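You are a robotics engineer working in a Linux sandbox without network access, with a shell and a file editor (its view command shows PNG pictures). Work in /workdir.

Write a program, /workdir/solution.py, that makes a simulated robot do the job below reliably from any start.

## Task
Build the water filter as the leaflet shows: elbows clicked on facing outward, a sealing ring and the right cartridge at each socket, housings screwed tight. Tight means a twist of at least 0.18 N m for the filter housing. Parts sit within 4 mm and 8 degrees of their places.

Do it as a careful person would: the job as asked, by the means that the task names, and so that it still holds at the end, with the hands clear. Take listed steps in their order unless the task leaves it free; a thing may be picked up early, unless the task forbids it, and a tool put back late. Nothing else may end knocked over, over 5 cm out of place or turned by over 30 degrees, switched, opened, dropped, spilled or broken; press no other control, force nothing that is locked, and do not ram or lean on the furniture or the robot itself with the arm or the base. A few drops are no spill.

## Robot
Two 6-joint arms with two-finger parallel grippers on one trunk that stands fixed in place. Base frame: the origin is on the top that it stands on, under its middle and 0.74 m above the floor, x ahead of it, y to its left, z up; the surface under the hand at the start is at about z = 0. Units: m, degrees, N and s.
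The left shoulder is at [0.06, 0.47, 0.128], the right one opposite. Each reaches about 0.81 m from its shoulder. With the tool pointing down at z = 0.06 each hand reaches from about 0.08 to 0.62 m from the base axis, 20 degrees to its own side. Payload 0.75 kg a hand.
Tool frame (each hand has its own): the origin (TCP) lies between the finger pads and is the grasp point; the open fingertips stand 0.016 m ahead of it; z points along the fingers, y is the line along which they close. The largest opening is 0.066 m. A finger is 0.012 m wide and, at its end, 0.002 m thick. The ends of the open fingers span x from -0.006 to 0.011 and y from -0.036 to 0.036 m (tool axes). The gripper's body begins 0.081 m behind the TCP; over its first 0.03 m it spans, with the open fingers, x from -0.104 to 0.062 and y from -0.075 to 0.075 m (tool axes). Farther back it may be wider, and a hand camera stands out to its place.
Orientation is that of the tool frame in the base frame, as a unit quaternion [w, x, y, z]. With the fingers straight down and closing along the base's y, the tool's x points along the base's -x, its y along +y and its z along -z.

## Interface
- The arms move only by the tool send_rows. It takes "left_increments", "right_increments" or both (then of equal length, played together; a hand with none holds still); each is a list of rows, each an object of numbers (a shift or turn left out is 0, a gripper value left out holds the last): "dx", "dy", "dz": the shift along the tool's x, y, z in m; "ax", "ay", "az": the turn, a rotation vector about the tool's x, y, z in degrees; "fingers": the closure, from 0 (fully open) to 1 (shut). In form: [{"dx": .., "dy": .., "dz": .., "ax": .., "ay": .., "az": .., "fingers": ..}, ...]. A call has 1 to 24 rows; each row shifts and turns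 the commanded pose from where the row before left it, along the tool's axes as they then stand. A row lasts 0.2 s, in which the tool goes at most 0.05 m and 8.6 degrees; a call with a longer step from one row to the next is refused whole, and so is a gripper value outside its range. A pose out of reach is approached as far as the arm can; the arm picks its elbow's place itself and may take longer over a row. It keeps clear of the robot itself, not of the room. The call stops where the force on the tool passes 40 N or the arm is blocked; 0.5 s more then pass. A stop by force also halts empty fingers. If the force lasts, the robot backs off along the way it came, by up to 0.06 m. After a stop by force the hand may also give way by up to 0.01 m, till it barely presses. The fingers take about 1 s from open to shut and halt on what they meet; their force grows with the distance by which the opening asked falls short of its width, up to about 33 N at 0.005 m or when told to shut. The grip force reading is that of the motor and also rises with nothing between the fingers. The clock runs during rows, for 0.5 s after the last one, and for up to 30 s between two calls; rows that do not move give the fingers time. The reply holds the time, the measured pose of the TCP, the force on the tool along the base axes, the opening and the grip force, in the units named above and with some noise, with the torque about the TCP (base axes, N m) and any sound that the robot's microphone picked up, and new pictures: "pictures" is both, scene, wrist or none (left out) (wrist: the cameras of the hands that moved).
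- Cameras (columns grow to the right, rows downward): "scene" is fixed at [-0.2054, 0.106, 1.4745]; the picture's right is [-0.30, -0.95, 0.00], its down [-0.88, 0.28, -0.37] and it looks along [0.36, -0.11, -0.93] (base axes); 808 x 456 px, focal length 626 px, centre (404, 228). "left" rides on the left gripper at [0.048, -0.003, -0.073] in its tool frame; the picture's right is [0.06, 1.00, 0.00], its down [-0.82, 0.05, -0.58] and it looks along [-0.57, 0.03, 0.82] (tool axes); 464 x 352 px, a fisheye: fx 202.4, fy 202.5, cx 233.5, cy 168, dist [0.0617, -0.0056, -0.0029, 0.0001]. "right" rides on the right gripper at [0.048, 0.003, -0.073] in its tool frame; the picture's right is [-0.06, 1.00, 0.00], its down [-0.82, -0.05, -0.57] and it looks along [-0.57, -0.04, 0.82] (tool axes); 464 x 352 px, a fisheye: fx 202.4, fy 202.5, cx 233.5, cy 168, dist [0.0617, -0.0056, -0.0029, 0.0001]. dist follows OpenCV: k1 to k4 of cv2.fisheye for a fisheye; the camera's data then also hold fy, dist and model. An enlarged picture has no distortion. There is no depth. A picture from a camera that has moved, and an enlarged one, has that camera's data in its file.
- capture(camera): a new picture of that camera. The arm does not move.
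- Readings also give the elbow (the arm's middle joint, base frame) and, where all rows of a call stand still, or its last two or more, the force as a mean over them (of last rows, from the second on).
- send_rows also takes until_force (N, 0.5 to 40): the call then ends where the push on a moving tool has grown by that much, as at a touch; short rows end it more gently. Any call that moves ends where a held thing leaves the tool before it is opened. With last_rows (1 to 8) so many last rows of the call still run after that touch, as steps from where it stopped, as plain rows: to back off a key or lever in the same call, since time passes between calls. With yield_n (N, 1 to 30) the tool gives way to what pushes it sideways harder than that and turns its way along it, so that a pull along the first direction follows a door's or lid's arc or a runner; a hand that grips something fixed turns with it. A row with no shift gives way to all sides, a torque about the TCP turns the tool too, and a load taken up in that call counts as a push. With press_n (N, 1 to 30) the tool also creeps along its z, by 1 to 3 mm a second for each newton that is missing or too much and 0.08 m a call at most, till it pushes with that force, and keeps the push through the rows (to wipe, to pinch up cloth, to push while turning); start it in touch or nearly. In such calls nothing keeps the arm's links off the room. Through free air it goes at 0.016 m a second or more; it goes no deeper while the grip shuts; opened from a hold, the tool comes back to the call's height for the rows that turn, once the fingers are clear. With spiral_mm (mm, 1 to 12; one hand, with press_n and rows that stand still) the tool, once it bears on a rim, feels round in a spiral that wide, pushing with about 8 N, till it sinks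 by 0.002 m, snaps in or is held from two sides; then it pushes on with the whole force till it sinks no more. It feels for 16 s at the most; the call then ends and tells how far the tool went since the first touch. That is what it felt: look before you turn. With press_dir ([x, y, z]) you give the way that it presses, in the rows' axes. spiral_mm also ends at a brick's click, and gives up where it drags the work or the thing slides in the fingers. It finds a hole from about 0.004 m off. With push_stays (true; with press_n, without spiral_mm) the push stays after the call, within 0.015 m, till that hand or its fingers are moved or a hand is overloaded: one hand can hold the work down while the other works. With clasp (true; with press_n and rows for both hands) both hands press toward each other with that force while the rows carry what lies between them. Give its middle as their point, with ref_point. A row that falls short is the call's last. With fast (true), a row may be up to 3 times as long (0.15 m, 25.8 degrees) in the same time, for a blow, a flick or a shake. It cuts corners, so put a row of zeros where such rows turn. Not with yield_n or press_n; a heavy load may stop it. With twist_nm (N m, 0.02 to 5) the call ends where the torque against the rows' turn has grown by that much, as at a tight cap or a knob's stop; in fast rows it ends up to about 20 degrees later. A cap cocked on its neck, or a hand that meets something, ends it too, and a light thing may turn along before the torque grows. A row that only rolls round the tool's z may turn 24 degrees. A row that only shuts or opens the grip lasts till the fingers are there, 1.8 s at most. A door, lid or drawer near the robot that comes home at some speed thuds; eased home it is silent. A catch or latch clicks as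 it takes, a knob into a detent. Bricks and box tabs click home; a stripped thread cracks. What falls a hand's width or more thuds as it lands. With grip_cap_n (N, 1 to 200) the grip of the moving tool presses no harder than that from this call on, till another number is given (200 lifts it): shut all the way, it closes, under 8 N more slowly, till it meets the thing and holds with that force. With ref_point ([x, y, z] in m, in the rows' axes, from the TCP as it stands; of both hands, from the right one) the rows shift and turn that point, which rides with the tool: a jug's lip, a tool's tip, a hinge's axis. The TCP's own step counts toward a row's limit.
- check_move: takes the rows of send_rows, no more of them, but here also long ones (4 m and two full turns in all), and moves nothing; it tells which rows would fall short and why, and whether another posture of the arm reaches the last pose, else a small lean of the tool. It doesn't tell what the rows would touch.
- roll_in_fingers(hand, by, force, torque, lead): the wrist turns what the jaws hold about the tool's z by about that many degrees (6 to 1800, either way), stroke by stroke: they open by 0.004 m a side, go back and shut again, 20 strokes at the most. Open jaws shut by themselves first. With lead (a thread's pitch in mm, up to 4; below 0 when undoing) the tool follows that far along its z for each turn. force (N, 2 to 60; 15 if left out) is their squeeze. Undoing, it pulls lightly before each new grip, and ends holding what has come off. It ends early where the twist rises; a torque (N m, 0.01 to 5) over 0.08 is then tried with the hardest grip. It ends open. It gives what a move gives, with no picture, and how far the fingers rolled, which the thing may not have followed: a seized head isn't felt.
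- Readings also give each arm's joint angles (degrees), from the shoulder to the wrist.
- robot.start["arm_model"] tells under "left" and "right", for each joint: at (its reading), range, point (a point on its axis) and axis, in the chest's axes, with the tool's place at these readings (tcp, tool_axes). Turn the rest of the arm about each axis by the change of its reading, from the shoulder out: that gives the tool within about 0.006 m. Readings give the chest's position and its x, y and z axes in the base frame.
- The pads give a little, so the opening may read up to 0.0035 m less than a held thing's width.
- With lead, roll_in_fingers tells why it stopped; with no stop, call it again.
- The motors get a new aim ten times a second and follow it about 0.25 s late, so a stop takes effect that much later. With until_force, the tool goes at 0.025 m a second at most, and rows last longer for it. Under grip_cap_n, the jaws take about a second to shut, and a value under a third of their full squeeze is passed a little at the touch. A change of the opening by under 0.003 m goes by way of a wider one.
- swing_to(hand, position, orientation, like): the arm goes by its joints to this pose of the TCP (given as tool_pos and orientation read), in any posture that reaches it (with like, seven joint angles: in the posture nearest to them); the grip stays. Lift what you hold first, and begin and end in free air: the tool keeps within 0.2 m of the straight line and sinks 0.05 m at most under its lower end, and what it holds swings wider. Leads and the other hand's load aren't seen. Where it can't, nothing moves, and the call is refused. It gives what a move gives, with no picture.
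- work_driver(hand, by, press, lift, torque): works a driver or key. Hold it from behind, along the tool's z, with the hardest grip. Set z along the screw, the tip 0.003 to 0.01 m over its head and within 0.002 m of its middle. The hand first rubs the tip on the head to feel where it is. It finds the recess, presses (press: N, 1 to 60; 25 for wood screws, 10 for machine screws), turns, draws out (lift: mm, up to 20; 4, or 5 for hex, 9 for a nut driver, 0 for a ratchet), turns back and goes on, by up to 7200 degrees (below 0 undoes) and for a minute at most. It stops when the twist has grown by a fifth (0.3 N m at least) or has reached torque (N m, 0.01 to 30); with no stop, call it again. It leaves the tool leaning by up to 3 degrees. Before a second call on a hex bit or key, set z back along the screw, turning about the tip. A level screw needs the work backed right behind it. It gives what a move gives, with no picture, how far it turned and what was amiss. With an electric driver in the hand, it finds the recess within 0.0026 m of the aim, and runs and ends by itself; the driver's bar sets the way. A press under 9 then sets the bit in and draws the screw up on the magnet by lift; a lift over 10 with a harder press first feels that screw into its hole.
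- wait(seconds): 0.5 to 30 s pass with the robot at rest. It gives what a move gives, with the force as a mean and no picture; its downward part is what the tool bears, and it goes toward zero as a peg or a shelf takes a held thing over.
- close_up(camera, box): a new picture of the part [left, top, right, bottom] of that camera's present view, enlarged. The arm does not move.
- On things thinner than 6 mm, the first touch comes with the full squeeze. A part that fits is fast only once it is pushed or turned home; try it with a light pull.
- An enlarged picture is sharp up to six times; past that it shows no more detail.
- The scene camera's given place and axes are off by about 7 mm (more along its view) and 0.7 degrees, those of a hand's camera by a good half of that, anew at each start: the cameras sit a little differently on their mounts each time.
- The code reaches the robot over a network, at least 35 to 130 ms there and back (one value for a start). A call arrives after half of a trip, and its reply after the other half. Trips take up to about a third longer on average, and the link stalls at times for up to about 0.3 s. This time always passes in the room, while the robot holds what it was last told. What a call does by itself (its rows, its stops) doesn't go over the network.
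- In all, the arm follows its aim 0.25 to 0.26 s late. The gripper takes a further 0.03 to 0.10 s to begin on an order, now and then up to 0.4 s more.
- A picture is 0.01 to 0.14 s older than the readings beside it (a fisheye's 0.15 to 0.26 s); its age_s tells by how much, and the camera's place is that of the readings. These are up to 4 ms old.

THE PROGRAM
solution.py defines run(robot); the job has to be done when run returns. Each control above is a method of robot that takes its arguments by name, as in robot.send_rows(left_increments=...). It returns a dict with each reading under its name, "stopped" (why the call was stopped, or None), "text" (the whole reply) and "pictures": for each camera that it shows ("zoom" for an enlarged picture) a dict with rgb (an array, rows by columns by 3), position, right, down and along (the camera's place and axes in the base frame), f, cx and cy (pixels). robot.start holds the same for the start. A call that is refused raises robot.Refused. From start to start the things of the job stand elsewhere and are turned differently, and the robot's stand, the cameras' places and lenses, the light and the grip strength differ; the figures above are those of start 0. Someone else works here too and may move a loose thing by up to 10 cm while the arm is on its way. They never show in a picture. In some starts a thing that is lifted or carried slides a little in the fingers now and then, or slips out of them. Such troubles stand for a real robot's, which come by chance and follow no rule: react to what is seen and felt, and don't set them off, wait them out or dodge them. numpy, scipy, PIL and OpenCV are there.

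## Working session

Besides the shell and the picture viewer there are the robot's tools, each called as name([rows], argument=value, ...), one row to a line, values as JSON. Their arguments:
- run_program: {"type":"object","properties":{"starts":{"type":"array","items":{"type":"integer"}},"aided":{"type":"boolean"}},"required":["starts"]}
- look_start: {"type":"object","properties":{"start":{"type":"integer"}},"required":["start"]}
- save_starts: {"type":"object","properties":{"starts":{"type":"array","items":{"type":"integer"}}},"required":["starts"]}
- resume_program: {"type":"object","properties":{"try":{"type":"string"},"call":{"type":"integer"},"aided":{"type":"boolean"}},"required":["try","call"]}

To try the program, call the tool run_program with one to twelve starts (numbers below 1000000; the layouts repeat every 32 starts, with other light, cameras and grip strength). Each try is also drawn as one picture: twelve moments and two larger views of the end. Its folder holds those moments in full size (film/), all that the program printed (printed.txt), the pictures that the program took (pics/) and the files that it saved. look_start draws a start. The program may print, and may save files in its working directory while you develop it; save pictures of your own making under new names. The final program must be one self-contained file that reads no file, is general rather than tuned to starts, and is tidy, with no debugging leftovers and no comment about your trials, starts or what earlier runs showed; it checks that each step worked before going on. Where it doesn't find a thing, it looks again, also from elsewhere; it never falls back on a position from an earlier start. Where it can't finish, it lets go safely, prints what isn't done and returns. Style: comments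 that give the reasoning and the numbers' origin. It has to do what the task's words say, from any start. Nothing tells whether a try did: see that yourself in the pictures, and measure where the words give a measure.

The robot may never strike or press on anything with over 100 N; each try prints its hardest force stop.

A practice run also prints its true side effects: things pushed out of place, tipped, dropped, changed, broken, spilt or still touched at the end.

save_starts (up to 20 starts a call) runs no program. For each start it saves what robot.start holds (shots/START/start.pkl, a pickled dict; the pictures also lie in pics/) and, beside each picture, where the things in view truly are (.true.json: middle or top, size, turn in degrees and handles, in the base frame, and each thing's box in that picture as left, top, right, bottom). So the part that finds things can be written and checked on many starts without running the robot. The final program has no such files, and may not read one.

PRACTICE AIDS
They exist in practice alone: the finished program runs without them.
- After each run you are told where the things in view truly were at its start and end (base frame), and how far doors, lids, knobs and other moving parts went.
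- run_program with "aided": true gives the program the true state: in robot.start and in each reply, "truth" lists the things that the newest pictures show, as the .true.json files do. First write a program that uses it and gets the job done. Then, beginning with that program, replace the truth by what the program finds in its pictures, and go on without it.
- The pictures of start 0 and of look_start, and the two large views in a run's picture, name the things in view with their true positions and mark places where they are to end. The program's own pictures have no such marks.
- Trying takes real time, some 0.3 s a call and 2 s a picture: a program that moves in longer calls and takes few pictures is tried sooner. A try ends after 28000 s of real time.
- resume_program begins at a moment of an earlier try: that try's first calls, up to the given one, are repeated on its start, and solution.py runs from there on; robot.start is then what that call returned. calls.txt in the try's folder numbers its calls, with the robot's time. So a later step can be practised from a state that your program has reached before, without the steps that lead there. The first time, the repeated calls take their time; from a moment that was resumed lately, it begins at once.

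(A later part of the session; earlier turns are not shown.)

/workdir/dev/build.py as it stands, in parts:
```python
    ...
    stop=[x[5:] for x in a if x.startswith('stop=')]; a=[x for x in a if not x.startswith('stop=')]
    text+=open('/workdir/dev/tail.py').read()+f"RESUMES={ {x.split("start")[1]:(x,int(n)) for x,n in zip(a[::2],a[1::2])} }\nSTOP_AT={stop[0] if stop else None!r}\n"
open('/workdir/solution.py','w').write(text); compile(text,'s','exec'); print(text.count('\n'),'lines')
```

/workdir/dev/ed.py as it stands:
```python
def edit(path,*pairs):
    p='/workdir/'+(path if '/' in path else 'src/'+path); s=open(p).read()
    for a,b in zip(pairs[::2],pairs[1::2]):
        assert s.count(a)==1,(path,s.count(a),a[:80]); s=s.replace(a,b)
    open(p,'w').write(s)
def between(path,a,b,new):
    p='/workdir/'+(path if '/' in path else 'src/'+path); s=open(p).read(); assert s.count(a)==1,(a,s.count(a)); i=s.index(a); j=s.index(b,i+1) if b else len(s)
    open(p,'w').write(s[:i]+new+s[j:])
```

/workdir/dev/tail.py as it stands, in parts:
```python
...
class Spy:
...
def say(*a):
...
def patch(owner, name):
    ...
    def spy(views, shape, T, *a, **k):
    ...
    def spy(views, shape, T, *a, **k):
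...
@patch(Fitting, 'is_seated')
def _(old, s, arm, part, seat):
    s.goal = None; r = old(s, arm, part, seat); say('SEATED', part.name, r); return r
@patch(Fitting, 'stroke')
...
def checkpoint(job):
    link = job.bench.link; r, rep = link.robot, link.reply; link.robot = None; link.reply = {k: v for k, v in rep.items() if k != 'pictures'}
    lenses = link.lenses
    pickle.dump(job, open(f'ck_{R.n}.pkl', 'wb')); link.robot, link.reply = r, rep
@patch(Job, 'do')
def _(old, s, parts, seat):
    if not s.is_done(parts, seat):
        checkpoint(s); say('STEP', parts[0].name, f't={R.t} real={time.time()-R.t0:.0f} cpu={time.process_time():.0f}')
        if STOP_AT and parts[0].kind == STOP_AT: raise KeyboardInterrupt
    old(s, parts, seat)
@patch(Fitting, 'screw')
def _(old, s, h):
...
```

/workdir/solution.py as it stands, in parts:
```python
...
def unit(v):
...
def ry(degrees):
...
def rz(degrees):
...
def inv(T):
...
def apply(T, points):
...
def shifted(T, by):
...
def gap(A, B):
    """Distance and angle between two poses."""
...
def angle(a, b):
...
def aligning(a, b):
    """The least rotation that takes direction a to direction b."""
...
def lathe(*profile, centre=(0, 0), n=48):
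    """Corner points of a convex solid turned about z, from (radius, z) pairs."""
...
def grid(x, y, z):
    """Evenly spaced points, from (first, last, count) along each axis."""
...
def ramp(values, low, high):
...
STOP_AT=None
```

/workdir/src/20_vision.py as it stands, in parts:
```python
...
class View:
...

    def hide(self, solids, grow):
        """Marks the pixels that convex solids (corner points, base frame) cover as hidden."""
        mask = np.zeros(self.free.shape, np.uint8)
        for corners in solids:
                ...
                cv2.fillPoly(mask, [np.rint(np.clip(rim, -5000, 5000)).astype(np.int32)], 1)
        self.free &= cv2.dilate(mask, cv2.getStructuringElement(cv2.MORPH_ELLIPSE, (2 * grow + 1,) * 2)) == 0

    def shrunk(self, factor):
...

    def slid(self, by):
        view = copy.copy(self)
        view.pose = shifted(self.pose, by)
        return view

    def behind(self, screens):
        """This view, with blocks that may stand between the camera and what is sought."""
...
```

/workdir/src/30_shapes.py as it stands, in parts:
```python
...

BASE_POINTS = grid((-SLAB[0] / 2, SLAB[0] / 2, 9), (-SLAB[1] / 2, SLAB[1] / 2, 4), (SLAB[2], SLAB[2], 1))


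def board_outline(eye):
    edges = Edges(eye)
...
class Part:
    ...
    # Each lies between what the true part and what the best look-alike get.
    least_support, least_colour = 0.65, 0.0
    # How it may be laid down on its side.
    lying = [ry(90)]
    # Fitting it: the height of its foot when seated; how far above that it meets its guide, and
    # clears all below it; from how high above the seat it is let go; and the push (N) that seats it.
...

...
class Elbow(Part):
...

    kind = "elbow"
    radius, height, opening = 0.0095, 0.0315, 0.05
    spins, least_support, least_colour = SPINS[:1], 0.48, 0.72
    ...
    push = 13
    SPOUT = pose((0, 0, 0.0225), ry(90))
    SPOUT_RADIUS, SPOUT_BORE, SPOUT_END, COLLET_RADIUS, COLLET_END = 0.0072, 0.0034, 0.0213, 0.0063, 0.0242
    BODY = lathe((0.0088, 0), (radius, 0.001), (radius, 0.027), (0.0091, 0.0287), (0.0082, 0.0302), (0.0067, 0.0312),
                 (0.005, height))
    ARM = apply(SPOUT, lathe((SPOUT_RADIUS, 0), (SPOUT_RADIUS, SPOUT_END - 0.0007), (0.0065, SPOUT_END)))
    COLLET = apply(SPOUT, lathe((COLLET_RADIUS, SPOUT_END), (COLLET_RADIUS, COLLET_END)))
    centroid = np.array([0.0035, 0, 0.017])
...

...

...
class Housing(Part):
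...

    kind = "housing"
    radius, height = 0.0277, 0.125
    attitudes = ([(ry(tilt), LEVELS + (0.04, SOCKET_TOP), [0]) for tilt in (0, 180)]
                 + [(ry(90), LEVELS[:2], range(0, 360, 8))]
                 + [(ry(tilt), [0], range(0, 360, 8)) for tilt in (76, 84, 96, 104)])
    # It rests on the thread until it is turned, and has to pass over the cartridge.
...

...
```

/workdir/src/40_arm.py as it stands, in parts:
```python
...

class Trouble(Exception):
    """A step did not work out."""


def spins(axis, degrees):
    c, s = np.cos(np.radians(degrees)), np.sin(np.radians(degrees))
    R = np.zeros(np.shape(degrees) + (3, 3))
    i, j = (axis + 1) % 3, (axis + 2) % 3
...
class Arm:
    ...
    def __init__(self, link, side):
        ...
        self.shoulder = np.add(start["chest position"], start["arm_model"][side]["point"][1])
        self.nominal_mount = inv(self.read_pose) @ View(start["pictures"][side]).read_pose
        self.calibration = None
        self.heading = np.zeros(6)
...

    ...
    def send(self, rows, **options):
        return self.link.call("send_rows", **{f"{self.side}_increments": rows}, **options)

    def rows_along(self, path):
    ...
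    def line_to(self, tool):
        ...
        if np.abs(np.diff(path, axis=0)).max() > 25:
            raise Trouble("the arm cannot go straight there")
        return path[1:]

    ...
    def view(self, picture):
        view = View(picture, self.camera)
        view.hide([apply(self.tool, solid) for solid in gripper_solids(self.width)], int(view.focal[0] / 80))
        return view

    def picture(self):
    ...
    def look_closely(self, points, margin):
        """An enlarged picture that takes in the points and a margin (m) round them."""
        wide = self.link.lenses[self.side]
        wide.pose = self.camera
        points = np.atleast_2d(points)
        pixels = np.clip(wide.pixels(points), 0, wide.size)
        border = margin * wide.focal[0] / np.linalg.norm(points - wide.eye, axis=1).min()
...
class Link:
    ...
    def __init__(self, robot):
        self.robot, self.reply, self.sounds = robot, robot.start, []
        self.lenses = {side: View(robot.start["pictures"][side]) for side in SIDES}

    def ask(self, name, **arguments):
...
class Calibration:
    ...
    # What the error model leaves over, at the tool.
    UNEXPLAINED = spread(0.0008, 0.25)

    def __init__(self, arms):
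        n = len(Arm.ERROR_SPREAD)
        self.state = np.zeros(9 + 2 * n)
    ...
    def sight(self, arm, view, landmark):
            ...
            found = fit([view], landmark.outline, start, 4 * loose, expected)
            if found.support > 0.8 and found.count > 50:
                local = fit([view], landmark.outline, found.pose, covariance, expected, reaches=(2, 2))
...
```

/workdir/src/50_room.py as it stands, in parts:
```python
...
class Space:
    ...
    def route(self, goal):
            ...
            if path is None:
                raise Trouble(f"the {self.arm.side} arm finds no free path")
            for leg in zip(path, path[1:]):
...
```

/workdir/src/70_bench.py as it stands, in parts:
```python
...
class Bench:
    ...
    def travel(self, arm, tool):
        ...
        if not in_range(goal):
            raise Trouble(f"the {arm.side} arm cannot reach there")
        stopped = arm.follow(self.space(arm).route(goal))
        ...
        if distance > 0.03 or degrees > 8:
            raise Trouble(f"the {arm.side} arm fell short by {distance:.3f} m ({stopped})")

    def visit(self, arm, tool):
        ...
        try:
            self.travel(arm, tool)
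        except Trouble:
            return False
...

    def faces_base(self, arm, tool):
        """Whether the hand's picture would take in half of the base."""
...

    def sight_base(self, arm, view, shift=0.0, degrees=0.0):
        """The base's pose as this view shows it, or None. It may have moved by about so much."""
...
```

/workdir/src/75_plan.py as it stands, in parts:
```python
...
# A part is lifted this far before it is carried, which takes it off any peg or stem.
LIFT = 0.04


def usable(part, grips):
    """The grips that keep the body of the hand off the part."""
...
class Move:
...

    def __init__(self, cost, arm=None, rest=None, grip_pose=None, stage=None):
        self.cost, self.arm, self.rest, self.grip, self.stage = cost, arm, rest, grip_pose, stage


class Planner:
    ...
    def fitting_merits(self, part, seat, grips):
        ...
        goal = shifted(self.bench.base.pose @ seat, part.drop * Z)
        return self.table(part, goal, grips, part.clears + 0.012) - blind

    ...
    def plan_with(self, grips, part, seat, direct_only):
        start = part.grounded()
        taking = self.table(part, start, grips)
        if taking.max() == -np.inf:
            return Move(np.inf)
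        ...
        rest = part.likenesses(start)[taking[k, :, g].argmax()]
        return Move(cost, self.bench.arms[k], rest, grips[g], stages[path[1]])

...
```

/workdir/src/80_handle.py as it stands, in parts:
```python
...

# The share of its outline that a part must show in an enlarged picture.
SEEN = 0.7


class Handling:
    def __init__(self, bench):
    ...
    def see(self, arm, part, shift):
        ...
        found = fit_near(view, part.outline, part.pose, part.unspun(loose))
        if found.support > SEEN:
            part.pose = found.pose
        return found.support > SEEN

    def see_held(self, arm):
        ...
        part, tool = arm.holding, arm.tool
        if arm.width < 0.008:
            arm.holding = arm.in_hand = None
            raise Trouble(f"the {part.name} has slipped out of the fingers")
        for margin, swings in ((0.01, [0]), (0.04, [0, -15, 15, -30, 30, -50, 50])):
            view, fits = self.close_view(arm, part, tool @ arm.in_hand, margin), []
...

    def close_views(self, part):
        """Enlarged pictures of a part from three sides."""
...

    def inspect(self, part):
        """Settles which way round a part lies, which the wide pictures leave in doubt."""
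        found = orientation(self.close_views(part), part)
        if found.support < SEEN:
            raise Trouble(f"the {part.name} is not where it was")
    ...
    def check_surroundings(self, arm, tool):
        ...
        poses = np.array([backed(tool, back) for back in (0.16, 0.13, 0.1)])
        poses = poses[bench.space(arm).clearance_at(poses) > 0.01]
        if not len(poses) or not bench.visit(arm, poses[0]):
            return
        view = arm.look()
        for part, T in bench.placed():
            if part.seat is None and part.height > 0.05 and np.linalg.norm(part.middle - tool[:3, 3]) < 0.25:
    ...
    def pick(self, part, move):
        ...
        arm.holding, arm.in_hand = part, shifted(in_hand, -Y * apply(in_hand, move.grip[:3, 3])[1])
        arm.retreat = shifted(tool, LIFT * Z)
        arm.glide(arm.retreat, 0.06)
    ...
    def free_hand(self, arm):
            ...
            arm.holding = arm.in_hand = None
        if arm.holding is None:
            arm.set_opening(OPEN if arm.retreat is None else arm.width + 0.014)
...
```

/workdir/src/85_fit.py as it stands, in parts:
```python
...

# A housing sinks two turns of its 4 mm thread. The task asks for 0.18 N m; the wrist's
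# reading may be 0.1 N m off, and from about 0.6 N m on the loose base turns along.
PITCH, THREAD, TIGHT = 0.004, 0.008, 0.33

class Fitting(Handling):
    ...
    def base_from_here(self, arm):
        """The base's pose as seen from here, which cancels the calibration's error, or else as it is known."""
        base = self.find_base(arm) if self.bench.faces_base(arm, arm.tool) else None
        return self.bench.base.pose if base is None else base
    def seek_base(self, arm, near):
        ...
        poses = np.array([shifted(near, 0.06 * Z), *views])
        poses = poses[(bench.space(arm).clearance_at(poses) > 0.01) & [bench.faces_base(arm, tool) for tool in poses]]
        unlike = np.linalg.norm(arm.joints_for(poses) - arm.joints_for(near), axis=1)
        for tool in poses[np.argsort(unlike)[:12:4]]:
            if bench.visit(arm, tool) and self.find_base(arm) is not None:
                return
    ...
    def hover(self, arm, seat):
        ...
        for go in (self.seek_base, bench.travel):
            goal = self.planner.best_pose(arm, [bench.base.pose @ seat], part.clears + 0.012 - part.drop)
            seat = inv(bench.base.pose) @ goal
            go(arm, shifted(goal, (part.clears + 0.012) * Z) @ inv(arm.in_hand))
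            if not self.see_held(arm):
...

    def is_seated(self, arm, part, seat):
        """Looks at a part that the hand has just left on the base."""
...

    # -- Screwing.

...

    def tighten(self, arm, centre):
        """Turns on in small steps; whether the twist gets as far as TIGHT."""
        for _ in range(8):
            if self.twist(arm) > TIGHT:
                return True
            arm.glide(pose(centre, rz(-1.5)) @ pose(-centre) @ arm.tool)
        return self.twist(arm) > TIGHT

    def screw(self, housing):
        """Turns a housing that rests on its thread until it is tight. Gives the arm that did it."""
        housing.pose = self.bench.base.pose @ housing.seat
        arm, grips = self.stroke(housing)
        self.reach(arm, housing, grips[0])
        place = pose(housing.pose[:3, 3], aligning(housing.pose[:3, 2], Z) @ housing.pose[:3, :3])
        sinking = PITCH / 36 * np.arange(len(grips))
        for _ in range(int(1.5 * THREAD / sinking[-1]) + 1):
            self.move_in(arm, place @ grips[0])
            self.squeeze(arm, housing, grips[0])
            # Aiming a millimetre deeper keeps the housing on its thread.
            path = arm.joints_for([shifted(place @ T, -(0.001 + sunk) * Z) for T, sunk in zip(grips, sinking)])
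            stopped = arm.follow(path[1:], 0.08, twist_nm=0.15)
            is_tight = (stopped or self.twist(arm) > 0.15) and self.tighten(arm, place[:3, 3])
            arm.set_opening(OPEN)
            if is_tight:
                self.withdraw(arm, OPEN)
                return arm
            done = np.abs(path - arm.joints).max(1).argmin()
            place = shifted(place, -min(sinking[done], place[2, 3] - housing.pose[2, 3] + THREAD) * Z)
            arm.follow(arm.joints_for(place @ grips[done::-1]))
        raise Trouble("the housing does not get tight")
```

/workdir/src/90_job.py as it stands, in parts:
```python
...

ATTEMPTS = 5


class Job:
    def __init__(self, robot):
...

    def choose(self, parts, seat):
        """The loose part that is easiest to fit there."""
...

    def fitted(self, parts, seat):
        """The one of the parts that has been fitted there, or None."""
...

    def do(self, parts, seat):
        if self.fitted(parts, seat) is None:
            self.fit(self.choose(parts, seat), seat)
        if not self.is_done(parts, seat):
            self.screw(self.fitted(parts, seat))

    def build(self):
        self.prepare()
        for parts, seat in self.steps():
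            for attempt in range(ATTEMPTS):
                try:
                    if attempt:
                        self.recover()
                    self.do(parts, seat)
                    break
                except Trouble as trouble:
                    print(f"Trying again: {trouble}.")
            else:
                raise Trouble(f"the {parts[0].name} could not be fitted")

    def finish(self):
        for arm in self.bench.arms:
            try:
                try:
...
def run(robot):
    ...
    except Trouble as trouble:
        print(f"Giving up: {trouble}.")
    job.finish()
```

```bash
cd /workdir; grep ">>" runs/028_start21/spy.txt | grep -v " board " | cut -c4-150 | awk '$1>300' | grep -vE "twist" | head -110
```

```text
304 base sup 0.96 n135 [ 0.6 -0.4  0.1]mm [-0.  0.  0.]deg local [ 0.3 -0.3  0.1]mm [-0.  0.  0.]deg
305 see True sup 0.97 n120 [-1.1  1.1 -4.7]mm [-0.6  0.6  1. ]deg
305 SEATED green elbow True
305 STEP sealing ring t=555.4 real=471 cpu=84
305 PLAN sealing ring [253.6 349.3  24. ] tilt 0 cost 2.8 left lean 0 grip 0  0s
309 around sed 0.90/1.0 car 0.95/0.6 mem 1.00/1.0
311 see True sup 0.99 n163 [ 3.1 -2.7  2.9]mm [-0.2  0.1 -0. ]deg
313 see True sup 1.00 n164 [ 1.4 -0.7  0.1]mm [-0.  -0.1  0. ]deg
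317 held True sup 0.97 n141 tool-in-part [ 0.9 -0.4  0.5] [-1.2 -0.2  0. ] w 0.0539 
319 base sup 0.95 n236 [-1.4  2.1 -0.1]mm [0.2 0.1 0. ]deg local [-0.9  1.4 -0.1]mm [0.2 0.1 0. ]deg
320 held True sup 0.96 n142 tool-in-part [ 0.5  0.2 -6.7] [ 1.1 -0.4 -0. ] w 0.0537 
322 held True sup 1.00 n148 tool-in-part [ 0.   0.1 -0. ] [ 0.2 -0.2 -0. ] w 0.0537 
323 base sup 0.93 n148 [-0.1  1.1 -0.4]mm [0.1 0.1 0.2]deg local [-0.1  0.7 -0.4]mm [0.1 0.1 0. ]deg
324 lower 26 (1) [ 2.4  1.7 25.3]mm [ 0.   0.2 -0.2]deg F [ 2.1 -3.3 -0.3]
325 base sup 0.96 n132 [ 0.1  1.1 -0.2]mm [0.1 0.  0. ]deg local [-0.1  0.7 -0.2]mm [ 0.1  0.  -0. ]deg
326 held True sup 0.99 n145 tool-in-part [0.  0.  0.1] [-0.  -0.1  0. ] w 0.0537 foot [ 2.3  1.6 25.7]mm [ 0.   0.2 -0.2]deg
330 lower 14 (2) [-0.4  0.4 14. ]mm [ 0.3  0.  -0.2]deg F [-2.7  3.3  1.3]
331 held True sup 1.00 n99 tool-in-part [ 0.  -0.   0.1] [ 0.  -0.1 -0. ] w 0.0537 foot [-0.4  0.4 14.1]mm [ 0.5  0.  -0.2]deg
333 lower 5 (2) [ 1.  -0.5  6.5]mm [-0.3 -0.3  0.1]deg F [ 3.4 -5.7 -0.2]
337 base sup 1.00 n224 [-0.2  0.5 -0.4]mm [0.1 0.  0.1]deg local [-0.1  0.4 -0.4]mm [0.1 0.  0. ]deg
338 see True sup 1.00 n78 [ 0.   0.5 -2.6]mm [-0.8 -0.6 -0. ]deg
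338 SEATED sealing ring True
338 STEP sealing ring t=600.8 real=518 cpu=87
338 PLAN sealing ring [250.  266.6  23.8] tilt 1 cost 2.9 left lean 1 grip 0  0s
341 around sed 0.97/1.0 car 1.00/1.0 mem 0.00/0.0
343 see True sup 1.00 n164 [ 2.4 -3.6  1.4]mm [-0.  -1.2  0. ]deg
345 see True sup 1.00 n164 [ 0.7 -1.   0.4]mm [ 0.  -0.2  0. ]deg
350 held True sup 0.97 n143 tool-in-part [ 0.4 -0.2 -0.1] [-0.5  1.  -0. ] w 0.0558 
352 base sup 0.99 n192 [-0.6 -0.2 -0.1]mm [ 0.1  0.  -0. ]deg local [-0.3  0.  -0.1]mm [ 0.1  0.  -0. ]deg
353 held True sup 0.98 n145 tool-in-part [-0.1 -0.  -0.3] [0.  0.5 0. ] w 0.0558 
355 held True sup 0.97 n144 tool-in-part [ 0. -0.  0.] [-0.2 -0.4 -0. ] w 0.0558 
356 base sup 0.92 n168 [ 0.2 -0.7  0.3]mm [-0.   0.  -0.1]deg local [ 0.1 -0.2  0.3]mm [-0.   0.  -0.1]deg
357 lower 26 (1) [-0.4 -0.4 25.2]mm [-0.1  0.1 -0. ]deg F [-0.7 -1.1  2. ]
358 base sup 0.93 n153 [ 0.1 -0.1 -0.1]mm [0.1 0.1 0.1]deg local [-0.   0.1 -0.1]mm [0.1 0.1 0. ]deg
359 held True sup 0.97 n144 tool-in-part [-0.  -0.   0.1] [-0.1 -0.  -0. ] w 0.0558 foot [-0.4 -0.4 25.3]mm [-0.1  0.2 -0. ]deg
363 lower 14 (3) [-0.7 -0.  12.5]mm [ 0.   0.  -0.1]deg F [ 0.6 -0.3  0.2]
364 held True sup 1.00 n97 tool-in-part [-0.  -0.   0.1] [-0.1 -0.1 -0. ] w 0.0558 foot [-0.7  0.  12.5]mm [ 0.   0.1 -0.1]deg
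366 lower 5 (2) [-0.3 -0.1  4.3]mm [ 0.1 -0.  -0.1]deg F [ 0.4 -0.5  1.5]
370 base sup 1.00 n245 [-0.3  0.1 -0.2]mm [ 0.1 -0.  -0.1]deg local [-0.1  0.2 -0.2]mm [ 0.1 -0.  -0.1]deg
371 see True sup 1.00 n69 [-0.9  0.4 -1.3]mm [-0.3 -0.6 -0. ]deg
371 SEATED sealing ring True
371 STEP sealing ring t=638.7 real=558 cpu=90
371 PLAN sealing ring [245.9 184.   22.8] tilt 1 cost 2.9 left lean 1 grip 0  0s
374 around sed 0.97/1.0 car 1.00/0.4 mem 0.00/0.0
376 see True sup 1.00 n163 [ 1.7 -3.5  1.2]mm [0.3 0.  0. ]deg
378 see True sup 1.00 n164 [ 0.4 -0.4 -0.1]mm [ 0.1  0.1 -0. ]deg
382 held True sup 1.00 n146 tool-in-part [ 0.5 -0.3  0.4] [-1.  -0.1 -0. ] w 0.054 
384 base sup 1.00 n252 [-0.6 -0.5  0.2]mm [ 0.  -0.  -0.2]deg local [-0.1 -0.3  0.2]mm [ 0.  -0.  -0.1]deg
385 held True sup 0.99 n145 tool-in-part [ 0.  -0.1 -0.1] [-0.3  0.2  0. ] w 0.0541 
387 held True sup 1.00 n147 tool-in-part [ 0.1 -0.   0.3] [-0.2 -0.7 -0. ] w 0.0541 
388 lower 26 (1) [-0.3  0.7 25.6]mm [ 0.1 -0.2 -0.1]deg F [ 1.1 -4.8 -0.7]
389 held True sup 1.00 n147 tool-in-part [-0. -0. -0.] [-0.1  0.1  0. ] w 0.0541 foot [-0.3  0.7 25.6]mm [ 0.1 -0.2 -0.1]deg
399 lower 14 (5) [ 0.3 -0.5 12.9]mm [-0.1 -0.1 -0.2]deg F [ 0.  -1.8  2.1]
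400 held True sup 1.00 n97 tool-in-part [-0.  0. -0.] [ 0.1 -0.  -0. ] w 0.0541 foot [ 0.3 -0.5 12.8]mm [-0.1 -0.1 -0.2]deg
402 lower 5 (2) [-0.7  0.   4.7]mm [ 0.2  0.  -0. ]deg F [-0.2 -0.1  1.6]
406 base sup 1.00 n128 [-0.4 -0.9  0. ]mm [-0.  0. -0.]deg local [-0.3 -0.4  0. ]mm [-0.  0. -0.]deg
407 see True sup 1.00 n61 [-0.1  0.5 -1. ]mm [ 0.1 -0.1 -0. ]deg
407 SEATED sealing ring True
407 STEP membrane cartridge t=683.4 real=604 cpu=92
407 PLAN membrane cartridge [365.9 384.9  64.3] tilt 1 cost 1.5 left lean 1 grip 0  1s
411 around sed 0.67/0.1 car 0.00/0.0 mem 0.99/1.0
413 see True sup 0.86 n153 [-0.6 -2.4  0.5]mm [-1.2  1.2  0. ]deg
417 see True sup 0.85 n151 [ 1.1  0.1 -0.2]mm [ 0.1 -0.2 -0. ]deg
422 held True sup 0.89 n120 tool-in-part [ 0.4 -0.4 -0.4] [-0.8  0.1 -0. ] w 0.0304 
425 base sup 1.00 n165 [ 0.5  0.9 -0.2]mm [ 0.1 -0.1 -0.1]deg local [ 0.4  0.6 -0.2]mm [ 0.1 -0.1  0. ]deg
426 held True sup 0.83 n111 tool-in-part [-0.2  0.   0.2] [ 0.3 -0.   0. ] w 0.0298 
428 held True sup 0.85 n114 tool-in-part [ 0.1  0.  -0.2] [-0.1 -0.2 -0. ] w 0.0298 
429 base sup 0.99 n140 [ 1.1  1.  -0.1]mm [ 0.1 -0.1 -0. ]deg local [ 0.6  0.6 -0.1]mm [ 0.1 -0.1 -0. ]deg
430 lower 31 (1) [-1.1 -1.8 31.2]mm [-0.2  0.  -0.1]deg F [ 4.1 -5.5  0.5]
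431 base sup 1.00 n139 [ 0.4  0.9 -0.1]mm [ 0.1 -0.  -0.1]deg local [ 0.2  0.6 -0.1]mm [ 0.1 -0.  -0.1]deg
432 held True sup 0.84 n113 tool-in-part [-0. -0. -0.] [-0.  -0.1 -0. ] w 0.0298 foot [-1.  -1.9 31.2]mm [-0.2 -0.  -0.1]deg
436 lower 19 (2) [-0.5  0.  19.3]mm [ 0.1 -0.  -0.3]deg F [ 4.3 -6.9  0.1]
437 held True sup 0.81 n109 tool-in-part [-0. -0.  0.] [-0.  0.  0.] w 0.0298 foot [-0.4 -0.  19.3]mm [ 0.1 -0.  -0.3]deg
441 lower 1 (4) [0.2 0.4 1.5]mm [-0.1  0.1 -0. ]deg F [ 0.6 -0.7  1.5]
446 base sup 0.98 n232 [-0.1  0.5  0.4]mm [0.1 0.1 0.1]deg local [-0.2  0.3  0.4]mm [0.1 0.1 0. ]deg
447 see True sup 0.98 n140 [ 0.2  0.4 -2.1]mm [-0.  -0.2 -0. ]deg
447 SEATED membrane cartridge True
447 STEP carbon cartridge t=741.8 real=665 cpu=96
447 PLAN carbon cartridge [431.6 178.   63.3] tilt 1 cost 1.5 left lean 1 grip 0  1s
450 around sed 1.00/0.1 car 1.00/1.0
452 see True sup 0.92 n162 [-1.9 -0.2 -1.6]mm [ 0.5  0.7 -0. ]deg
454 see True sup 0.94 n166 [-0.   0.2  0.4]mm [ 0.1  0.1 -0. ]deg
458 held True sup 0.93 n127 tool-in-part [ 0.5 -0.3  1.5] [-0.6  0.5  0. ] w 0.0314 
460 base sup 1.00 n139 [-0.9  0.1 -0.1]mm [ 0.   0.1 -0. ]deg local [-0.6  0.1 -0.1]mm [ 0.   0.1 -0. ]deg
461 held True sup 0.87 n118 tool-in-part [ 0.  0. -0.] [0.  0.1 0. ] w 0.0314 
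463 held True sup 0.85 n115 tool-in-part [ 0.1 -0.  -0.1] [-0.  -0.2 -0. ] w 0.0314 
464 base sup 0.98 n110 [-0.5  0.1 -0.5]mm [ 0.   0.  -0.1]deg local [-0.3  0.1 -0.5]mm [ 0.  0. -0.]deg
465 lower 31 (1) [ 0.5 -0.  30.8]mm [0.2 0.2 0.3]deg F [ 3.3 -6.   0. ]
466 base sup 0.97 n112 [-0.3  0.2 -0.6]mm [ 0.  0. -0.]deg local [-0.2  0.2 -0.6]mm [ 0.  0. -0.]deg
467 held True sup 0.80 n109 tool-in-part [-0. -0. -0.] [ 0. -0. -0.] w 0.0314 foot [ 0.5 -0.  30.8]mm [0.2 0.2 0.3]deg
474 lower 19 (2) [-0.7  0.3 20.4]mm [ 0.1  0.1 -0.5]deg F [-1.8  1.4 -0.6]
475 held True sup 0.74 n101 tool-in-part [ 0.  0. -0.] [-0. -0. -0.] w 0.0314 foot [-0.8  0.3 20.4]mm [ 0.1  0.1 -0.5]deg
479 lower 1 (4) [ 0.4 -0.1  0.7]mm [ 0.1 -0.   0. ]deg F [-1.5  3.1 -0.7]
484 base sup 0.97 n201 [ 0.   0.5 -0.1]mm [ 0.1 -0.  -0.1]deg local [ 0.1  0.4 -0.1]mm [ 0.1 -0.  -0. ]deg
485 see True sup 0.95 n134 [-0.9  0.6 -1.3]mm [0.2 0.2 0. ]deg
485 SEATED carbon cartridge True
485 STEP sediment cartridge t=790.4 real=730 cpu=101
485 PLAN sediment cartridge [360.5 262.   65.2] tilt 1 cost 1.5 left lean 1 grip 0  1s
488 around sed 0.95/1.0
490 see True sup 0.80 n142 [ 1.6 -2.6  1. ]mm [-0.3 -0.4 -0. ]deg
492 see True sup 0.84 n149 [-0.1 -0.2  0.1]mm [-0.  0.  0.]deg
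496 held True sup 0.93 n124 tool-in-part [-0.4 -0.1  0.8] [ 0.4  0.3 -0. ] w 0.0308 
498 base sup 0.93 n81 [-1.1  0.1 -0.2]mm [0.  0.1 0.1]deg local [-0.6  0.1 -0.2]mm [ 0.   0.1 -0. ]deg
499 held True sup 0.97 n131 tool-in-part [ 0.1  0.  -0.1] [ 0.  -0.1  0. ] w 0.0308 
501 held True sup 0.93 n126 tool-in-part [-0.1 -0.   0.1] [ 0.   0.1 -0. ] w 0.0308 
502 base sup 1.00 n121 [-1.  -1.1  0. ]mm [-0.1  0.  -0.1]deg local [-0.3 -0.7  0. ]mm [-0.1  0.  -0.1]deg
504 lower 31 (2) [-0.8  0.1 30.3]mm [-0.1  0.2 -0.1]deg F [-0.3 -0.6  1.7]
505 base sup 1.00 n122 [-0.6 -0.4  0.2]mm [-0.  -0.  -0.1]deg local [-0.2 -0.3  0.2]mm [-0. -0. -0.]deg
506 held True sup 0.96 n129 tool-in-part [ 0.  0. -0.] [-0. -0.  0.] w 0.0308 foot [-0.8  0.1 30.3]mm [-0.1  0.2 -0.1]deg
514 lower 19 (3) [ 0.4  0.3 17.9]mm [ 0.2 -0.1  0.3]deg F [0.6 1.2 0.3]
```

```bash
cd /workdir/dev; cat > e.py <<'E'
from ed import *
edit('30_shapes.py','''    radius, height, opening = 0.0095, 0.0315, 0.05''','''    radius, height, opening = 0.0093, 0.031, 0.05''',
'''    SPOUT = pose((0, 0, 0.0225), ry(90))
    SPOUT_RADIUS, SPOUT_BORE, SPOUT_END, COLLET_RADIUS, COLLET_END = 0.0072, 0.0034, 0.0213, 0.0063, 0.0242
    BODY = lathe((0.0088, 0), (radius, 0.001), (radius, 0.027), (0.0091, 0.0287), (0.0082, 0.0302), (0.0067, 0.0312),
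                 (0.005, height))
    ARM = apply(SPOUT, lathe((SPOUT_RADIUS, 0), (SPOUT_RADIUS, SPOUT_END - 0.0007), (0.0065, SPOUT_END)))
''','''    SPOUT = pose((0, 0, 0.0221), ry(90))
    SPOUT_RADIUS, SPOUT_BORE, SPOUT_END, COLLET_RADIUS, COLLET_END = 0.0071, 0.0033, 0.021, 0.0062, 0.0239
    BODY = lathe((0.0086, 0), (radius, 0.001), (radius, 0.0266), (0.0089, 0.0282), (0.008, 0.0297), (0.0066, 0.0307),
                 (0.0049, height))
    ARM = apply(SPOUT, lathe((SPOUT_RADIUS, 0), (SPOUT_RADIUS, SPOUT_END - 0.0007), (0.0064, SPOUT_END)))
''',
'''BASE_POINTS = grid((-SLAB[0] / 2, SLAB[0] / 2, 9), (-SLAB[1] / 2, SLAB[1] / 2, 4), (SLAB[2], SLAB[2], 1))


''','',
'''    least_support, least_colour = 0.65, 0.0
    # How it''','''    least_support, least_colour = 0.65, 0.0
    # The share of its outline that it must show in an enlarged picture.
    seen = 0.7
    # How it''',
'''    radius, height = 0.0277, 0.125
''','''    radius, height = 0.0277, 0.125
    # Its white collar hardly shows against the white base.
    seen = 0.62
''')
edit('40_arm.py','''class Trouble(Exception):
    """A step did not work out."""
''','''class Trouble(Exception):
    """A step did not work out."""


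class NoWay(Trouble):
    """An arm did not get where it was sent."""
''',
'''        self.nominal_mount = inv(self.read_pose) @ View(start["pictures"][side]).read_pose
''','''        self.lens = View(start["pictures"][side])
        self.nominal_mount = inv(self.read_pose) @ self.lens.read_pose
''',
'''        return self.link.call("send_rows", **{f"{self.side}_increments": rows}, **options)
''','''        reply = self.link.call("send_rows", **{f"{self.side}_increments": rows}, **options)
        # No part is as thin as this between the fingers.
        if self.holding is not None and self.width < 0.008:
            lost, self.holding = self.holding, None
            raise Trouble(f"the {lost.name} has slipped out of the fingers")
        return reply
''',
'''            raise Trouble("the arm cannot go straight there")''','''            raise NoWay("the arm cannot go straight there")''',
'''        view = View(picture, self.camera)
        view.hide([apply(self.tool, solid) for solid in gripper_solids(self.width)], int(view.focal[0] / 80))
        return view
''','''        return self.masked(View(picture, self.camera))

    def masked(self, view):
        return view.without([apply(self.tool, solid) for solid in gripper_solids(self.width)], int(view.focal[0] / 80))
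''',
'''        wide = self.link.lenses[self.side]
        wide.pose = self.camera
        points = np.atleast_2d(points)
''','''        wide = self.lens.at(self.camera)
''',
'''        self.lenses = {side: View(robot.start["pictures"][side]) for side in SIDES}
''','',
'''found.support > 0.8 and found.count > 50:''','''found.support > 0.8 and found.count > self.LEAST_POINTS:''',
'''    UNEXPLAINED = spread(0.0008, 0.25)
''','''    UNEXPLAINED = spread(0.0008, 0.25)
    # Fewer points of a landmark's outline than this might be any straight edge.
    LEAST_POINTS = 50
''')
edit('20_vision.py','''    def hide(self, solids, grow):
        """Marks the pixels that convex solids (corner points, base frame) cover as hidden."""
        mask = np.zeros(self.free.shape, np.uint8)''','''    def at(self, camera_pose):
        view = copy.copy(self)
        view.pose = camera_pose
        return view

    def slid(self, by):
        return self.at(shifted(self.pose, by))

    def without(self, solids, grow):
        """This view, with the pixels that convex solids (corner points, base frame) cover marked as hidden."""
        view, mask = copy.copy(self), np.zeros(self.free.shape, np.uint8)''',
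'''        self.free &= cv2.dilate(mask, cv2.getStructuringElement(cv2.MORPH_ELLIPSE, (2 * grow + 1,) * 2)) == 0
''','''        view.free = self.free & (cv2.dilate(mask, cv2.getStructuringElement(cv2.MORPH_ELLIPSE, (2 * grow + 1,) * 2)) == 0)
        return view
''','''    def slid(self, by):
        view = copy.copy(self)
        view.pose = shifted(self.pose, by)
        return view

''','')
edit('50_room.py','''raise Trouble(f"the {self.arm.side} arm finds no free path")''','''raise NoWay(f"the {self.arm.side} arm finds no free path")''')
edit('70_bench.py','''raise Trouble(f"the {arm.side} arm cannot reach there")''','''raise NoWay(f"the {arm.side} arm cannot reach there")''',
'''raise Trouble(f"the {arm.side} arm fell short''','''raise NoWay(f"the {arm.side} arm fell short''',
'''            self.travel(arm, tool)
        except Trouble:''','''            self.travel(arm, tool)
        except NoWay:''')
between('70_bench.py','    def faces_base(','    def sight_base','''    def base_in_sight(self, arm, tools):
        """For each tool pose, how many times as much of the base's outline would show as a sighting needs."""
        lens, screens, counts = arm.masked(arm.lens.at(arm.camera)), self.screens([self.base, arm.holding]), []
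        for tool in tools:
            load = [] if arm.holding is None else blocks_at(tool @ arm.in_hand, arm.holding.opaque())
            view = lens.at(tool @ arm.nominal_mount).behind(screens + load)
            points = apply(self.base.pose, visible_edges(view, base_outline, self.base.pose)[0])
            counts.append(view.shows(view.pixels(points)).sum())
        return np.array(counts) / Calibration.LEAST_POINTS

''')
edit('75_plan.py','''LIFT = 0.04
''','''LIFT = 0.04
# And it clears what is on the base by this much before it is lowered.
HEADROOM = 0.012
''','''    def __init__(self, cost, arm=None, rest=None, grip_pose=None, stage=None):
        self.cost, self.arm, self.rest, self.grip, self.stage = cost, arm, rest, grip_pose, stage
''','''    def __init__(self, cost, arm=None, rest=None, grip_pose=None, lift=LIFT, stage=None):
        self.cost, self.arm, self.rest, self.grip, self.lift, self.stage = cost, arm, rest, grip_pose, lift, stage
''','part.clears + 0.012) - blind','part.clears + HEADROOM) - blind',
'''        taking = self.table(part, start, grips)
''','''        is_over_seat = np.linalg.norm(part.middle - apply(self.bench.base.pose @ seat, part.centroid)) < 0.04
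        lift = max(LIFT, (part.clears + HEADROOM) * is_over_seat)
        taking = self.table(part, start, grips, lift)
''','rest, grips[g], stages[path[1]])','rest, grips[g], lift, stages[path[1]])')
edit('80_handle.py','''# The share of its outline that a part must show in an enlarged picture.
SEEN = 0.7


''','\n','''        if found.support > SEEN:
            part.pose = found.pose
        return found.support > SEEN''','''        if found.support > part.seen:
            part.pose = found.pose
        return found.support > part.seen''','''        if arm.width < 0.008:
            arm.holding = arm.in_hand = None
            raise Trouble(f"the {part.name} has slipped out of the fingers")
''','','''            if found.support > SEEN:
                arm.in_hand''','''            if found.support > part.seen:
                arm.in_hand''','found.support < SEEN:','found.support < part.seen:',
'shifted(tool, LIFT * Z)','shifted(tool, move.lift * Z)',
'''        if arm.width < 0.008:
            arm.holding = arm.in_hand = None
        if arm.holding is None:''','''        if arm.holding is None:''','''        arm.holding = arm.in_hand = None
        self.withdraw''','''        arm.holding = None
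        self.withdraw''')
between('80_handle.py','    def close_views(self, part):','    def inspect(','''    def lookouts(self, part):
        """Takes a hand to one side of a part after another, each unlike those before, and yields its arm."""
        bench, seen_from = self.bench, []
        for arm in sorted(bench.arms, key=lambda arm: np.linalg.norm(part.middle - arm.shoulder)):
            near = 0.13 + 0.6 * part.height
            poses = bench.viewpoints(arm, part.middle, (near, near + 0.05, near + 0.11), (-15, 0, 15, 30, 45),
                                     range(-90, 91, 30), (0, 90, -90))
            eyes = (poses @ arm.nominal_mount)[:, :3, 3] - part.middle
            lines = part.middle + np.linspace(0.1, 1, 30)[:, None, None] * eyes
            open_view = np.min([block.distance(lines).min(0) for block in bench.screens([part])], 0) > 0.005
            merit = np.where(open_view, -2 * np.linalg.norm(eyes, axis=1), -np.inf)
            while np.isfinite(merit).any():
                k = np.argmax(merit + np.min([np.linalg.norm(unit(eyes) - side, axis=1) for side in seen_from] or [0], 0))
                merit[k] = -np.inf
                bench.rest(bench.other(arm))
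                if bench.visit(arm, poses[k]):
                    seen_from.append(unit(eyes[k]))
                    yield arm

''')
edit('80_handle.py','''        found = orientation(self.close_views(part), part)
''','''        views = [self.close_view(arm, part, part.pose, 0.022) for arm in itertools.islice(self.lookouts(part), 3)]
        if not views:
            raise Trouble(f"the {part.name} cannot be looked at")
        found = orientation(views, part)
''')
edit('85_fit.py','''# A housing sinks two turns of its 4 mm thread. The task asks for 0.18 N m; the wrist's
# reading may be 0.1 N m off, and from about 0.6 N m on the loose base turns along.
PITCH, THREAD, TIGHT = 0.004, 0.008, 0.33''','''# A housing sinks two turns of its 4 mm thread. The task asks for 0.18 N m; friction adds up to
# 0.14 N m to the wrist's reading, and from about 0.6 N m on the loose base turns along.
PITCH, THREAD, TIGHT = 0.004, 0.008, 0.37''',
'''if self.bench.faces_base(arm, arm.tool) else None''','''if self.bench.base_in_sight(arm, [arm.tool])[0] > 1 else None''',
'''        poses = poses[(bench.space(arm).clearance_at(poses) > 0.01) & [bench.faces_base(arm, tool) for tool in poses]]
        unlike = np.linalg.norm(arm.joints_for(poses) - arm.joints_for(near), axis=1)
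        for tool in poses[np.argsort(unlike)[:12:4]]:
''','''        poses = poses[bench.space(arm).clearance_at(poses) > 0.01]
        unlike = np.linalg.norm(arm.joints_for(poses) - arm.joints_for(near), axis=1)
        unlike += 500 * ramp(-bench.base_in_sight(arm, poses), -1.5, -1)
        for tool in poses[np.argsort(unlike)[:12:3]]:
''','''part.clears + 0.012 - part.drop)''','''part.clears + HEADROOM - part.drop)''','''(part.clears + 0.012) * Z''','''(part.clears + HEADROOM) * Z''')
between('85_fit.py','    def is_seated(','    # -- Screwing.','''    def is_seated(self, part, seat, arm=None):
        """Looks at a part on the base: from where the arm has just left it, and from two more sides if in doubt."""
        part.pose = self.bench.base.pose @ seat
        for arm in itertools.islice(itertools.chain([arm] if arm else [], self.lookouts(part)), 3):
            part.pose = goal = self.base_from_here(arm) @ seat
            if self.see(arm, part, 0.003):
                miss = (part.pose - goal)[:3, 3]
                degrees = angle(part.pose[:3, 2], Z) if len(part.spins) > 1 else gap(goal, part.pose)[1]
                # The task allows 4 mm and 8 degrees. A part can only be this low where its guide centres it.
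                if np.hypot(*miss[:2]) < 0.006 and miss[2] < 0.0035 and degrees < 6:
                    return True
        return False

''')
between('85_fit.py','    def tighten(',None,'''    def tighten(self, arm, centre):
        """Turns on in small steps; whether the twist gets as far as TIGHT. At the thread's end each adds 0.15 N m."""
        for step in range(10):
            twist = self.twist(arm)
            if twist > TIGHT or (step > 3 and twist < 0.15):
                break
            arm.glide(pose(centre, rz(-1.5)) @ pose(-centre) @ arm.tool)
        return self.twist(arm) > TIGHT

    def turn_on(self, arm, path, centre):
        """Follows a stroke to its end or until the housing is tight; whether it is."""
        while len(path):
            stopped = arm.follow(path, 0.08, twist_nm=0.15)
            if stopped and "torque" not in stopped:
                raise Trouble(f"the {arm.side} hand met something")
            if (stopped or self.twist(arm) > 0.15) and self.tighten(arm, centre):
                return True
            # It was the joints' friction that stopped it.
            path = path[np.abs(path - arm.joints).max(1).argmin() + 1:] if stopped else []
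        return False

    def screw(self, housing):
        """Turns a housing that rests on its thread until it is tight. Gives the arm that did it."""
        housing.pose = self.bench.base.pose @ housing.seat
        arm, grips = self.stroke(housing)
        self.reach(arm, housing, grips[0])
        place = pose(housing.pose[:3, 3], aligning(housing.pose[:3, 2], Z) @ housing.pose[:3, :3])
        sinking, lowest = PITCH / 36 * np.arange(len(grips)), (self.bench.base.pose @ housing.seat)[2, 3] - THREAD
        for _ in range(int(1.5 * THREAD / sinking[-1]) + 1):
            self.move_in(arm, place @ grips[0])
            self.squeeze(arm, housing, grips[0])
            # Aiming a millimetre deeper keeps the housing on its thread.
            path = arm.joints_for([shifted(place @ T, -(0.001 + sunk) * Z) for T, sunk in zip(grips, sinking)])
            if self.turn_on(arm, path[1:], place[:3, 3]):
                self.withdraw(arm, OPEN)
                return arm
            arm.set_opening(OPEN)
            place[2, 3] = max(place[2, 3] - sinking[-1], lowest)
            arm.follow(arm.joints_for(place @ grips[::-1]))
        raise Trouble("the housing does not get tight")
''')
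between('90_job.py','    def choose(','    def fitted(','''    def fit(self, parts, seat):
        """Brings whichever of the loose parts is easiest to handle to the seat."""
        hands, goal = self.hands, self.bench.base.pose @ seat
        loose = [part for part in parts if part.pose is not None and part.seat is None]
        if not loose:
            raise Trouble(f"no {parts[0].name} was found")
        # After a mishap one may lie on the seat, in the way of the others or even as it should.
        there = [part for part in loose if np.linalg.norm(part.middle - apply(goal, part.centroid)) < 0.03]
        part = min(there or loose, key=lambda part: hands.planner.plan(part, seat, direct_only=True).cost)
        if there and part.kind != "elbow":
            lies = part.pose
            if hands.is_seated(part, seat):
                part.seat = seat
                return
            part.pose = lies
        if part.is_in_doubt:
            hands.inspect(part)
        for _ in range(4):
            move = hands.planner.plan(part, seat)
            if move.arm is None:
                break
            hands.pick(part, move)
            if move.stage is None:
                return self.confirm(part, hands.insert(move.arm, seat), move.arm)
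            hands.set_down(move.arm, [move.stage])
        raise Trouble(f"no way was found to bring the {part.name} to its place")

    def confirm(self, part, seat, arm):
        if not self.hands.is_seated(part, seat, arm):
            if part.kind != "elbow":
                raise Trouble(f"the {part.name} does not sit right")
            # It has clicked, and pulling it off again would lift the base.
            print(f"The {part.name} has clicked on, but does not look right.")
        part.seat = seat

    def screw(self, housing):
        arm = self.hands.screw(housing)
        self.confirm(housing, shifted(housing.seat, -THREAD * Z), arm)
        self.tight.append(housing)

''')
between('90_job.py','    def do(self','    def finish(','''    def do(self, parts, seat):
        if self.fitted(parts, seat) is None:
            self.fit(parts, seat)
        if not self.is_done(parts, seat):
            self.screw(self.fitted(parts, seat))

    def persist(self, step, *arguments):
        """Tries a step until it works, with the hands cleared and the table looked over anew in between."""
        for attempt in range(ATTEMPTS):
            try:
                if attempt and self.bench.surveyed:
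                    self.recover()
                return step(*arguments)
            except SETBACKS as setback:
                print(f"Setback: {setback}.")
        raise Trouble(f"{ATTEMPTS} attempts at a step have failed")

    def build(self):
        self.persist(self.prepare)
        for parts, seat in self.steps():
            self.persist(self.do, parts, seat)

''')
edit('90_job.py','''ATTEMPTS = 5
''','''ATTEMPTS = 5
# A picture that shows nothing of what is sought may also end in a fit that cannot be solved.
SETBACKS = (Trouble, ArithmeticError, LookupError, ValueError)
''','''            except Trouble as trouble:
                print(f"The {arm.side} hand could not be cleared: {trouble}.")''','''            except SETBACKS as setback:
                print(f"The {arm.side} hand could not be cleared: {setback}.")''','''        print(f"Giving up: {trouble}.")
    job.finish()''','''        print(f"Giving up: {trouble}.")
    finally:
        job.finish()''','''                if attempt and self.bench.surveyed:''','''                if attempt and step != self.prepare:''')
edit('dev/tail.py','''def _(old, s, arm, part, seat):
    s.goal = None; r = old(s, arm, part, seat)''','''def _(old, s, part, seat, arm=None):
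    s.goal = None; r = old(s, part, seat, arm)''','''    lenses = link.lenses
''','','''@patch(Fitting, 'screw')''','''@patch(Job, 'recover')
def _(old, s):
    say('RECOVER'); old(s)
@patch(Fitting, 'screw')''','''def _(old, s, parts, seat):
    if not s.is_done''','''def _(old, s, parts, seat):
    try: _do(old, s, parts, seat)
    except Trouble: raise
    except Exception: say('BUG', traceback.format_exc()); raise
def _do(old, s, parts, seat):
    if not s.is_done''', "        if STOP_AT and parts[0].kind == STOP_AT: raise KeyboardInterrupt","        if STOP_AT and parts[0].kind == STOP_AT: s.finish = lambda: None; raise KeyboardInterrupt")
E
python3 e.py; grep -n "lenses\|faces_base\|SEEN\|\.hide(" ../src/* tail.py; python3 build.py; python3 -m pyflakes ../solution.py | head; cat build.py
```

```text
2675 lines
"""build.py [final] | [run call] [stop=kind]"""
import glob,sys
text='\n\n'.join(open(f).read().rstrip('\n')+'\n' for f in sorted(glob.glob('/workdir/src/*.py')))
a=sys.argv[1:]
if a!=['final']:
    stop=[x[5:] for x in a if x.startswith('stop=')]; a=[x for x in a if not x.startswith('stop=')]
    text+=open('/workdir/dev/tail.py').read()+f"RESUMES={ {x.split("start")[1]:(x,int(n)) for x,n in zip(a[::2],a[1::2])} }\nSTOP_AT={stop[0] if stop else None!r}\n"
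open('/workdir/solution.py','w').write(text); compile(text,'s','exec'); print(text.count('\n'),'lines')
python3.13: No module named pyflakes
```

```bash
cd /workdir/dev; cat > e.py <<'E'
from ed import *
between('85_fit.py','    def tighten(','    def turn_on(','''    def tighten(self, arm, centre):
        """Turns on in small steps, each of which adds 0.15 N m at the thread's end; whether the housing is tight."""
        twists = [self.twist(arm)]
        while len(twists) < 5 or (twists[-1] > 0.15 and len(twists) < 16):
            # A twist that is high and stays so has the base turning along.
            if twists[-1] > TIGHT or sum(twist > TIGHT - 0.08 for twist in twists) > 3:
                return True
            arm.glide(pose(centre, rz(-1.5)) @ pose(-centre) @ arm.tool)
            twists.append(self.twist(arm))
        return False

''')
E
python3 e.py; python3 build.py; cat > lg.sh <<'E'
#!/bin/bash
# brief log of a run
grep ">>" /workdir/runs/$1/spy.txt | grep -E "STEP|PLAN|TROUBLE|SURVEY|BUG|False|None|END|stroke|orientation|inspect|Error" | grep -v " board " | cut -c4-${2:-170}
E
chmod +x lg.sh
```

```text
2677 lines
```

run_program(starts=[0,7])

```text
start 0: the program ran to its end; ended at 1758 s after 1006 calls; force stops 0; side effects: none; picture: runs/029_start0/film.png
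truly, at the start (base frame, m): filter base middle [0.254, 0.008, 0.027], turned 166.0 degrees; sealing ring middle [0.288, 0.389, 0.023], turned 72.0 degrees; sediment cartridge middle [0.333, 0.296, 0.065], turned 31.0 degrees; sealing ring middle [0.262, 0.311, 0.023], turned 72.0 degrees; carbon cartridge middle [0.406, 0.182, 0.065], turned -72.0 degrees; sealing ring middle [0.237, 0.233, 0.023], turned 72.0 degrees; membrane cartridge middle [0.42, 0.341, 0.065], turned 49.0 degrees; filter housing middle [0.426, -0.239, 0.075], turned -5.0 degrees; filter housing middle [0.427, -0.343, 0.075], turned 123.0 degrees; filter housing middle [0.526, -0.515, 0.027], turned -137.0 degrees; blue elbow middle [0.356, -0.187, 0.009], turned -19.0 degrees; green elbow middle [0.292, -0.396, 0.028], turned -156.0 degrees; leaflet middle [0.614, -0.072, 0.133], turned -86.0 degrees; ribbed board middle [0.329, 0.289, 0.014], turned -108.0 degrees; peg board middle [0.359, -0.335, 0.012], turned -91.0 degrees
truly, at the end (base frame, m): filter base middle [0.254, 0.006, 0.027], turned 165.0 degrees; sealing ring middle [0.333, -0.036, 0.033], turned 30.0 degrees; sediment cartridge middle [0.332, -0.036, 0.083], turned -31.0 degrees; sealing ring middle [0.249, -0.014, 0.033], turned 101.0 degrees; carbon cartridge middle [0.25, -0.013, 0.083], turned -88.0 degrees; sealing ring middle [0.167, 0.008, 0.033], turned 142.0 degrees; membrane cartridge middle [0.166, 0.008, 0.083], turned -177.0 degrees; filter housing middle [0.332, -0.035, 0.097], turned 4.0 degrees; filter housing middle [0.249, -0.014, 0.097], turned 74.0 degrees; filter housing middle [0.166, 0.008, 0.097], turned 138.0 degrees; blue elbow middle [0.377, 0.021, 0.046], turned 165.0 degrees; green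 elbow middle [0.154, 0.079, 0.046], turned 165.0 degrees; peg board middle [0.358, -0.347, 0.012], turned -90.0 degrees; ribbed board middle [0.326, 0.29, 0.014], turned -110.0 degrees; folded t-shirt middle [0.326, 0.7, 0.03], turned -89.0 degrees; folded t-shirt middle [0.334, 0.703, 0.01], turned -91.0 degrees
Setback: the right hand met something.
Setback: the right hand met something.
Setback: the carbon cartridge has been moved.
The filter is built.

start 7: the program ran to its end; ended at 1387 s after 797 calls; force stops 0; side effects: none; picture: runs/029_start7/film.png
truly, at the start (base frame, m): filter base middle [0.193, -0.048, 0.027], turned 68.0 degrees; sealing ring middle [0.277, 0.338, 0.023], turned 94.0 degrees; sediment cartridge middle [0.368, 0.246, 0.065], turned -131.0 degrees; sealing ring middle [0.282, 0.256, 0.023], turned 94.0 degrees; carbon cartridge middle [0.364, 0.061, 0.015], turned -178.0 degrees; sealing ring middle [0.288, 0.175, 0.023], turned 94.0 degrees; membrane cartridge middle [0.349, 0.349, 0.065], turned -93.0 degrees; filter housing middle [0.369, -0.214, 0.075], turned 11.0 degrees; filter housing middle [0.43, -0.32, 0.075], turned 1.0 degrees; filter housing middle [0.368, -0.422, 0.075], turned 125.0 degrees; blue elbow middle [0.19, -0.276, 0.016], turned -53.0 degrees; green elbow middle [0.207, -0.377, 0.016], turned 133.0 degrees; ribbed board middle [0.352, 0.261, 0.014], turned -86.0 degrees; peg board middle [0.356, -0.337, 0.012], turned -90.0 degrees; leaflet middle [0.625, -0.05, 0.133], turned -90.0 degrees
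truly, at the end (base frame, m): filter base middle [0.194, -0.049, 0.027], turned 68.0 degrees; sealing ring middle [0.143, -0.122, 0.033], turned -77.0 degrees; sediment cartridge middle [0.143, -0.122, 0.083], turned -122.0 degrees; sealing ring middle [0.176, -0.041, 0.033], turned 162.0 degrees; carbon cartridge middle [0.175, -0.041, 0.083], turned 15.0 degrees; sealing ring middle [0.206, 0.039, 0.033], turned 14.0 degrees; membrane cartridge middle [0.206, 0.038, 0.083], turned 4.0 degrees; filter housing middle [0.207, 0.039, 0.097], turned -93.0 degrees; filter housing middle [0.143, -0.121, 0.097], turned 107.0 degrees; filter housing middle [0.175, -0.041, 0.097], turned -147.0 degrees; blue elbow middle [0.194, -0.173, 0.046], turned 69.0 degrees; green elbow middle [0.279, 0.042, 0.046], turned 68.0 degrees; peg board middle [0.356, -0.337, 0.012], turned -90.0 degrees; ribbed board middle [0.352, 0.261, 0.014], turned -86.0 degrees; folded t-shirt middle [0.325, 0.7, 0.03], turned -89.0 degrees; folded t-shirt middle [0.333, 0.703, 0.01], turned -91.0 degrees
Setback: the blue elbow is not where it was.
The filter is built.
```

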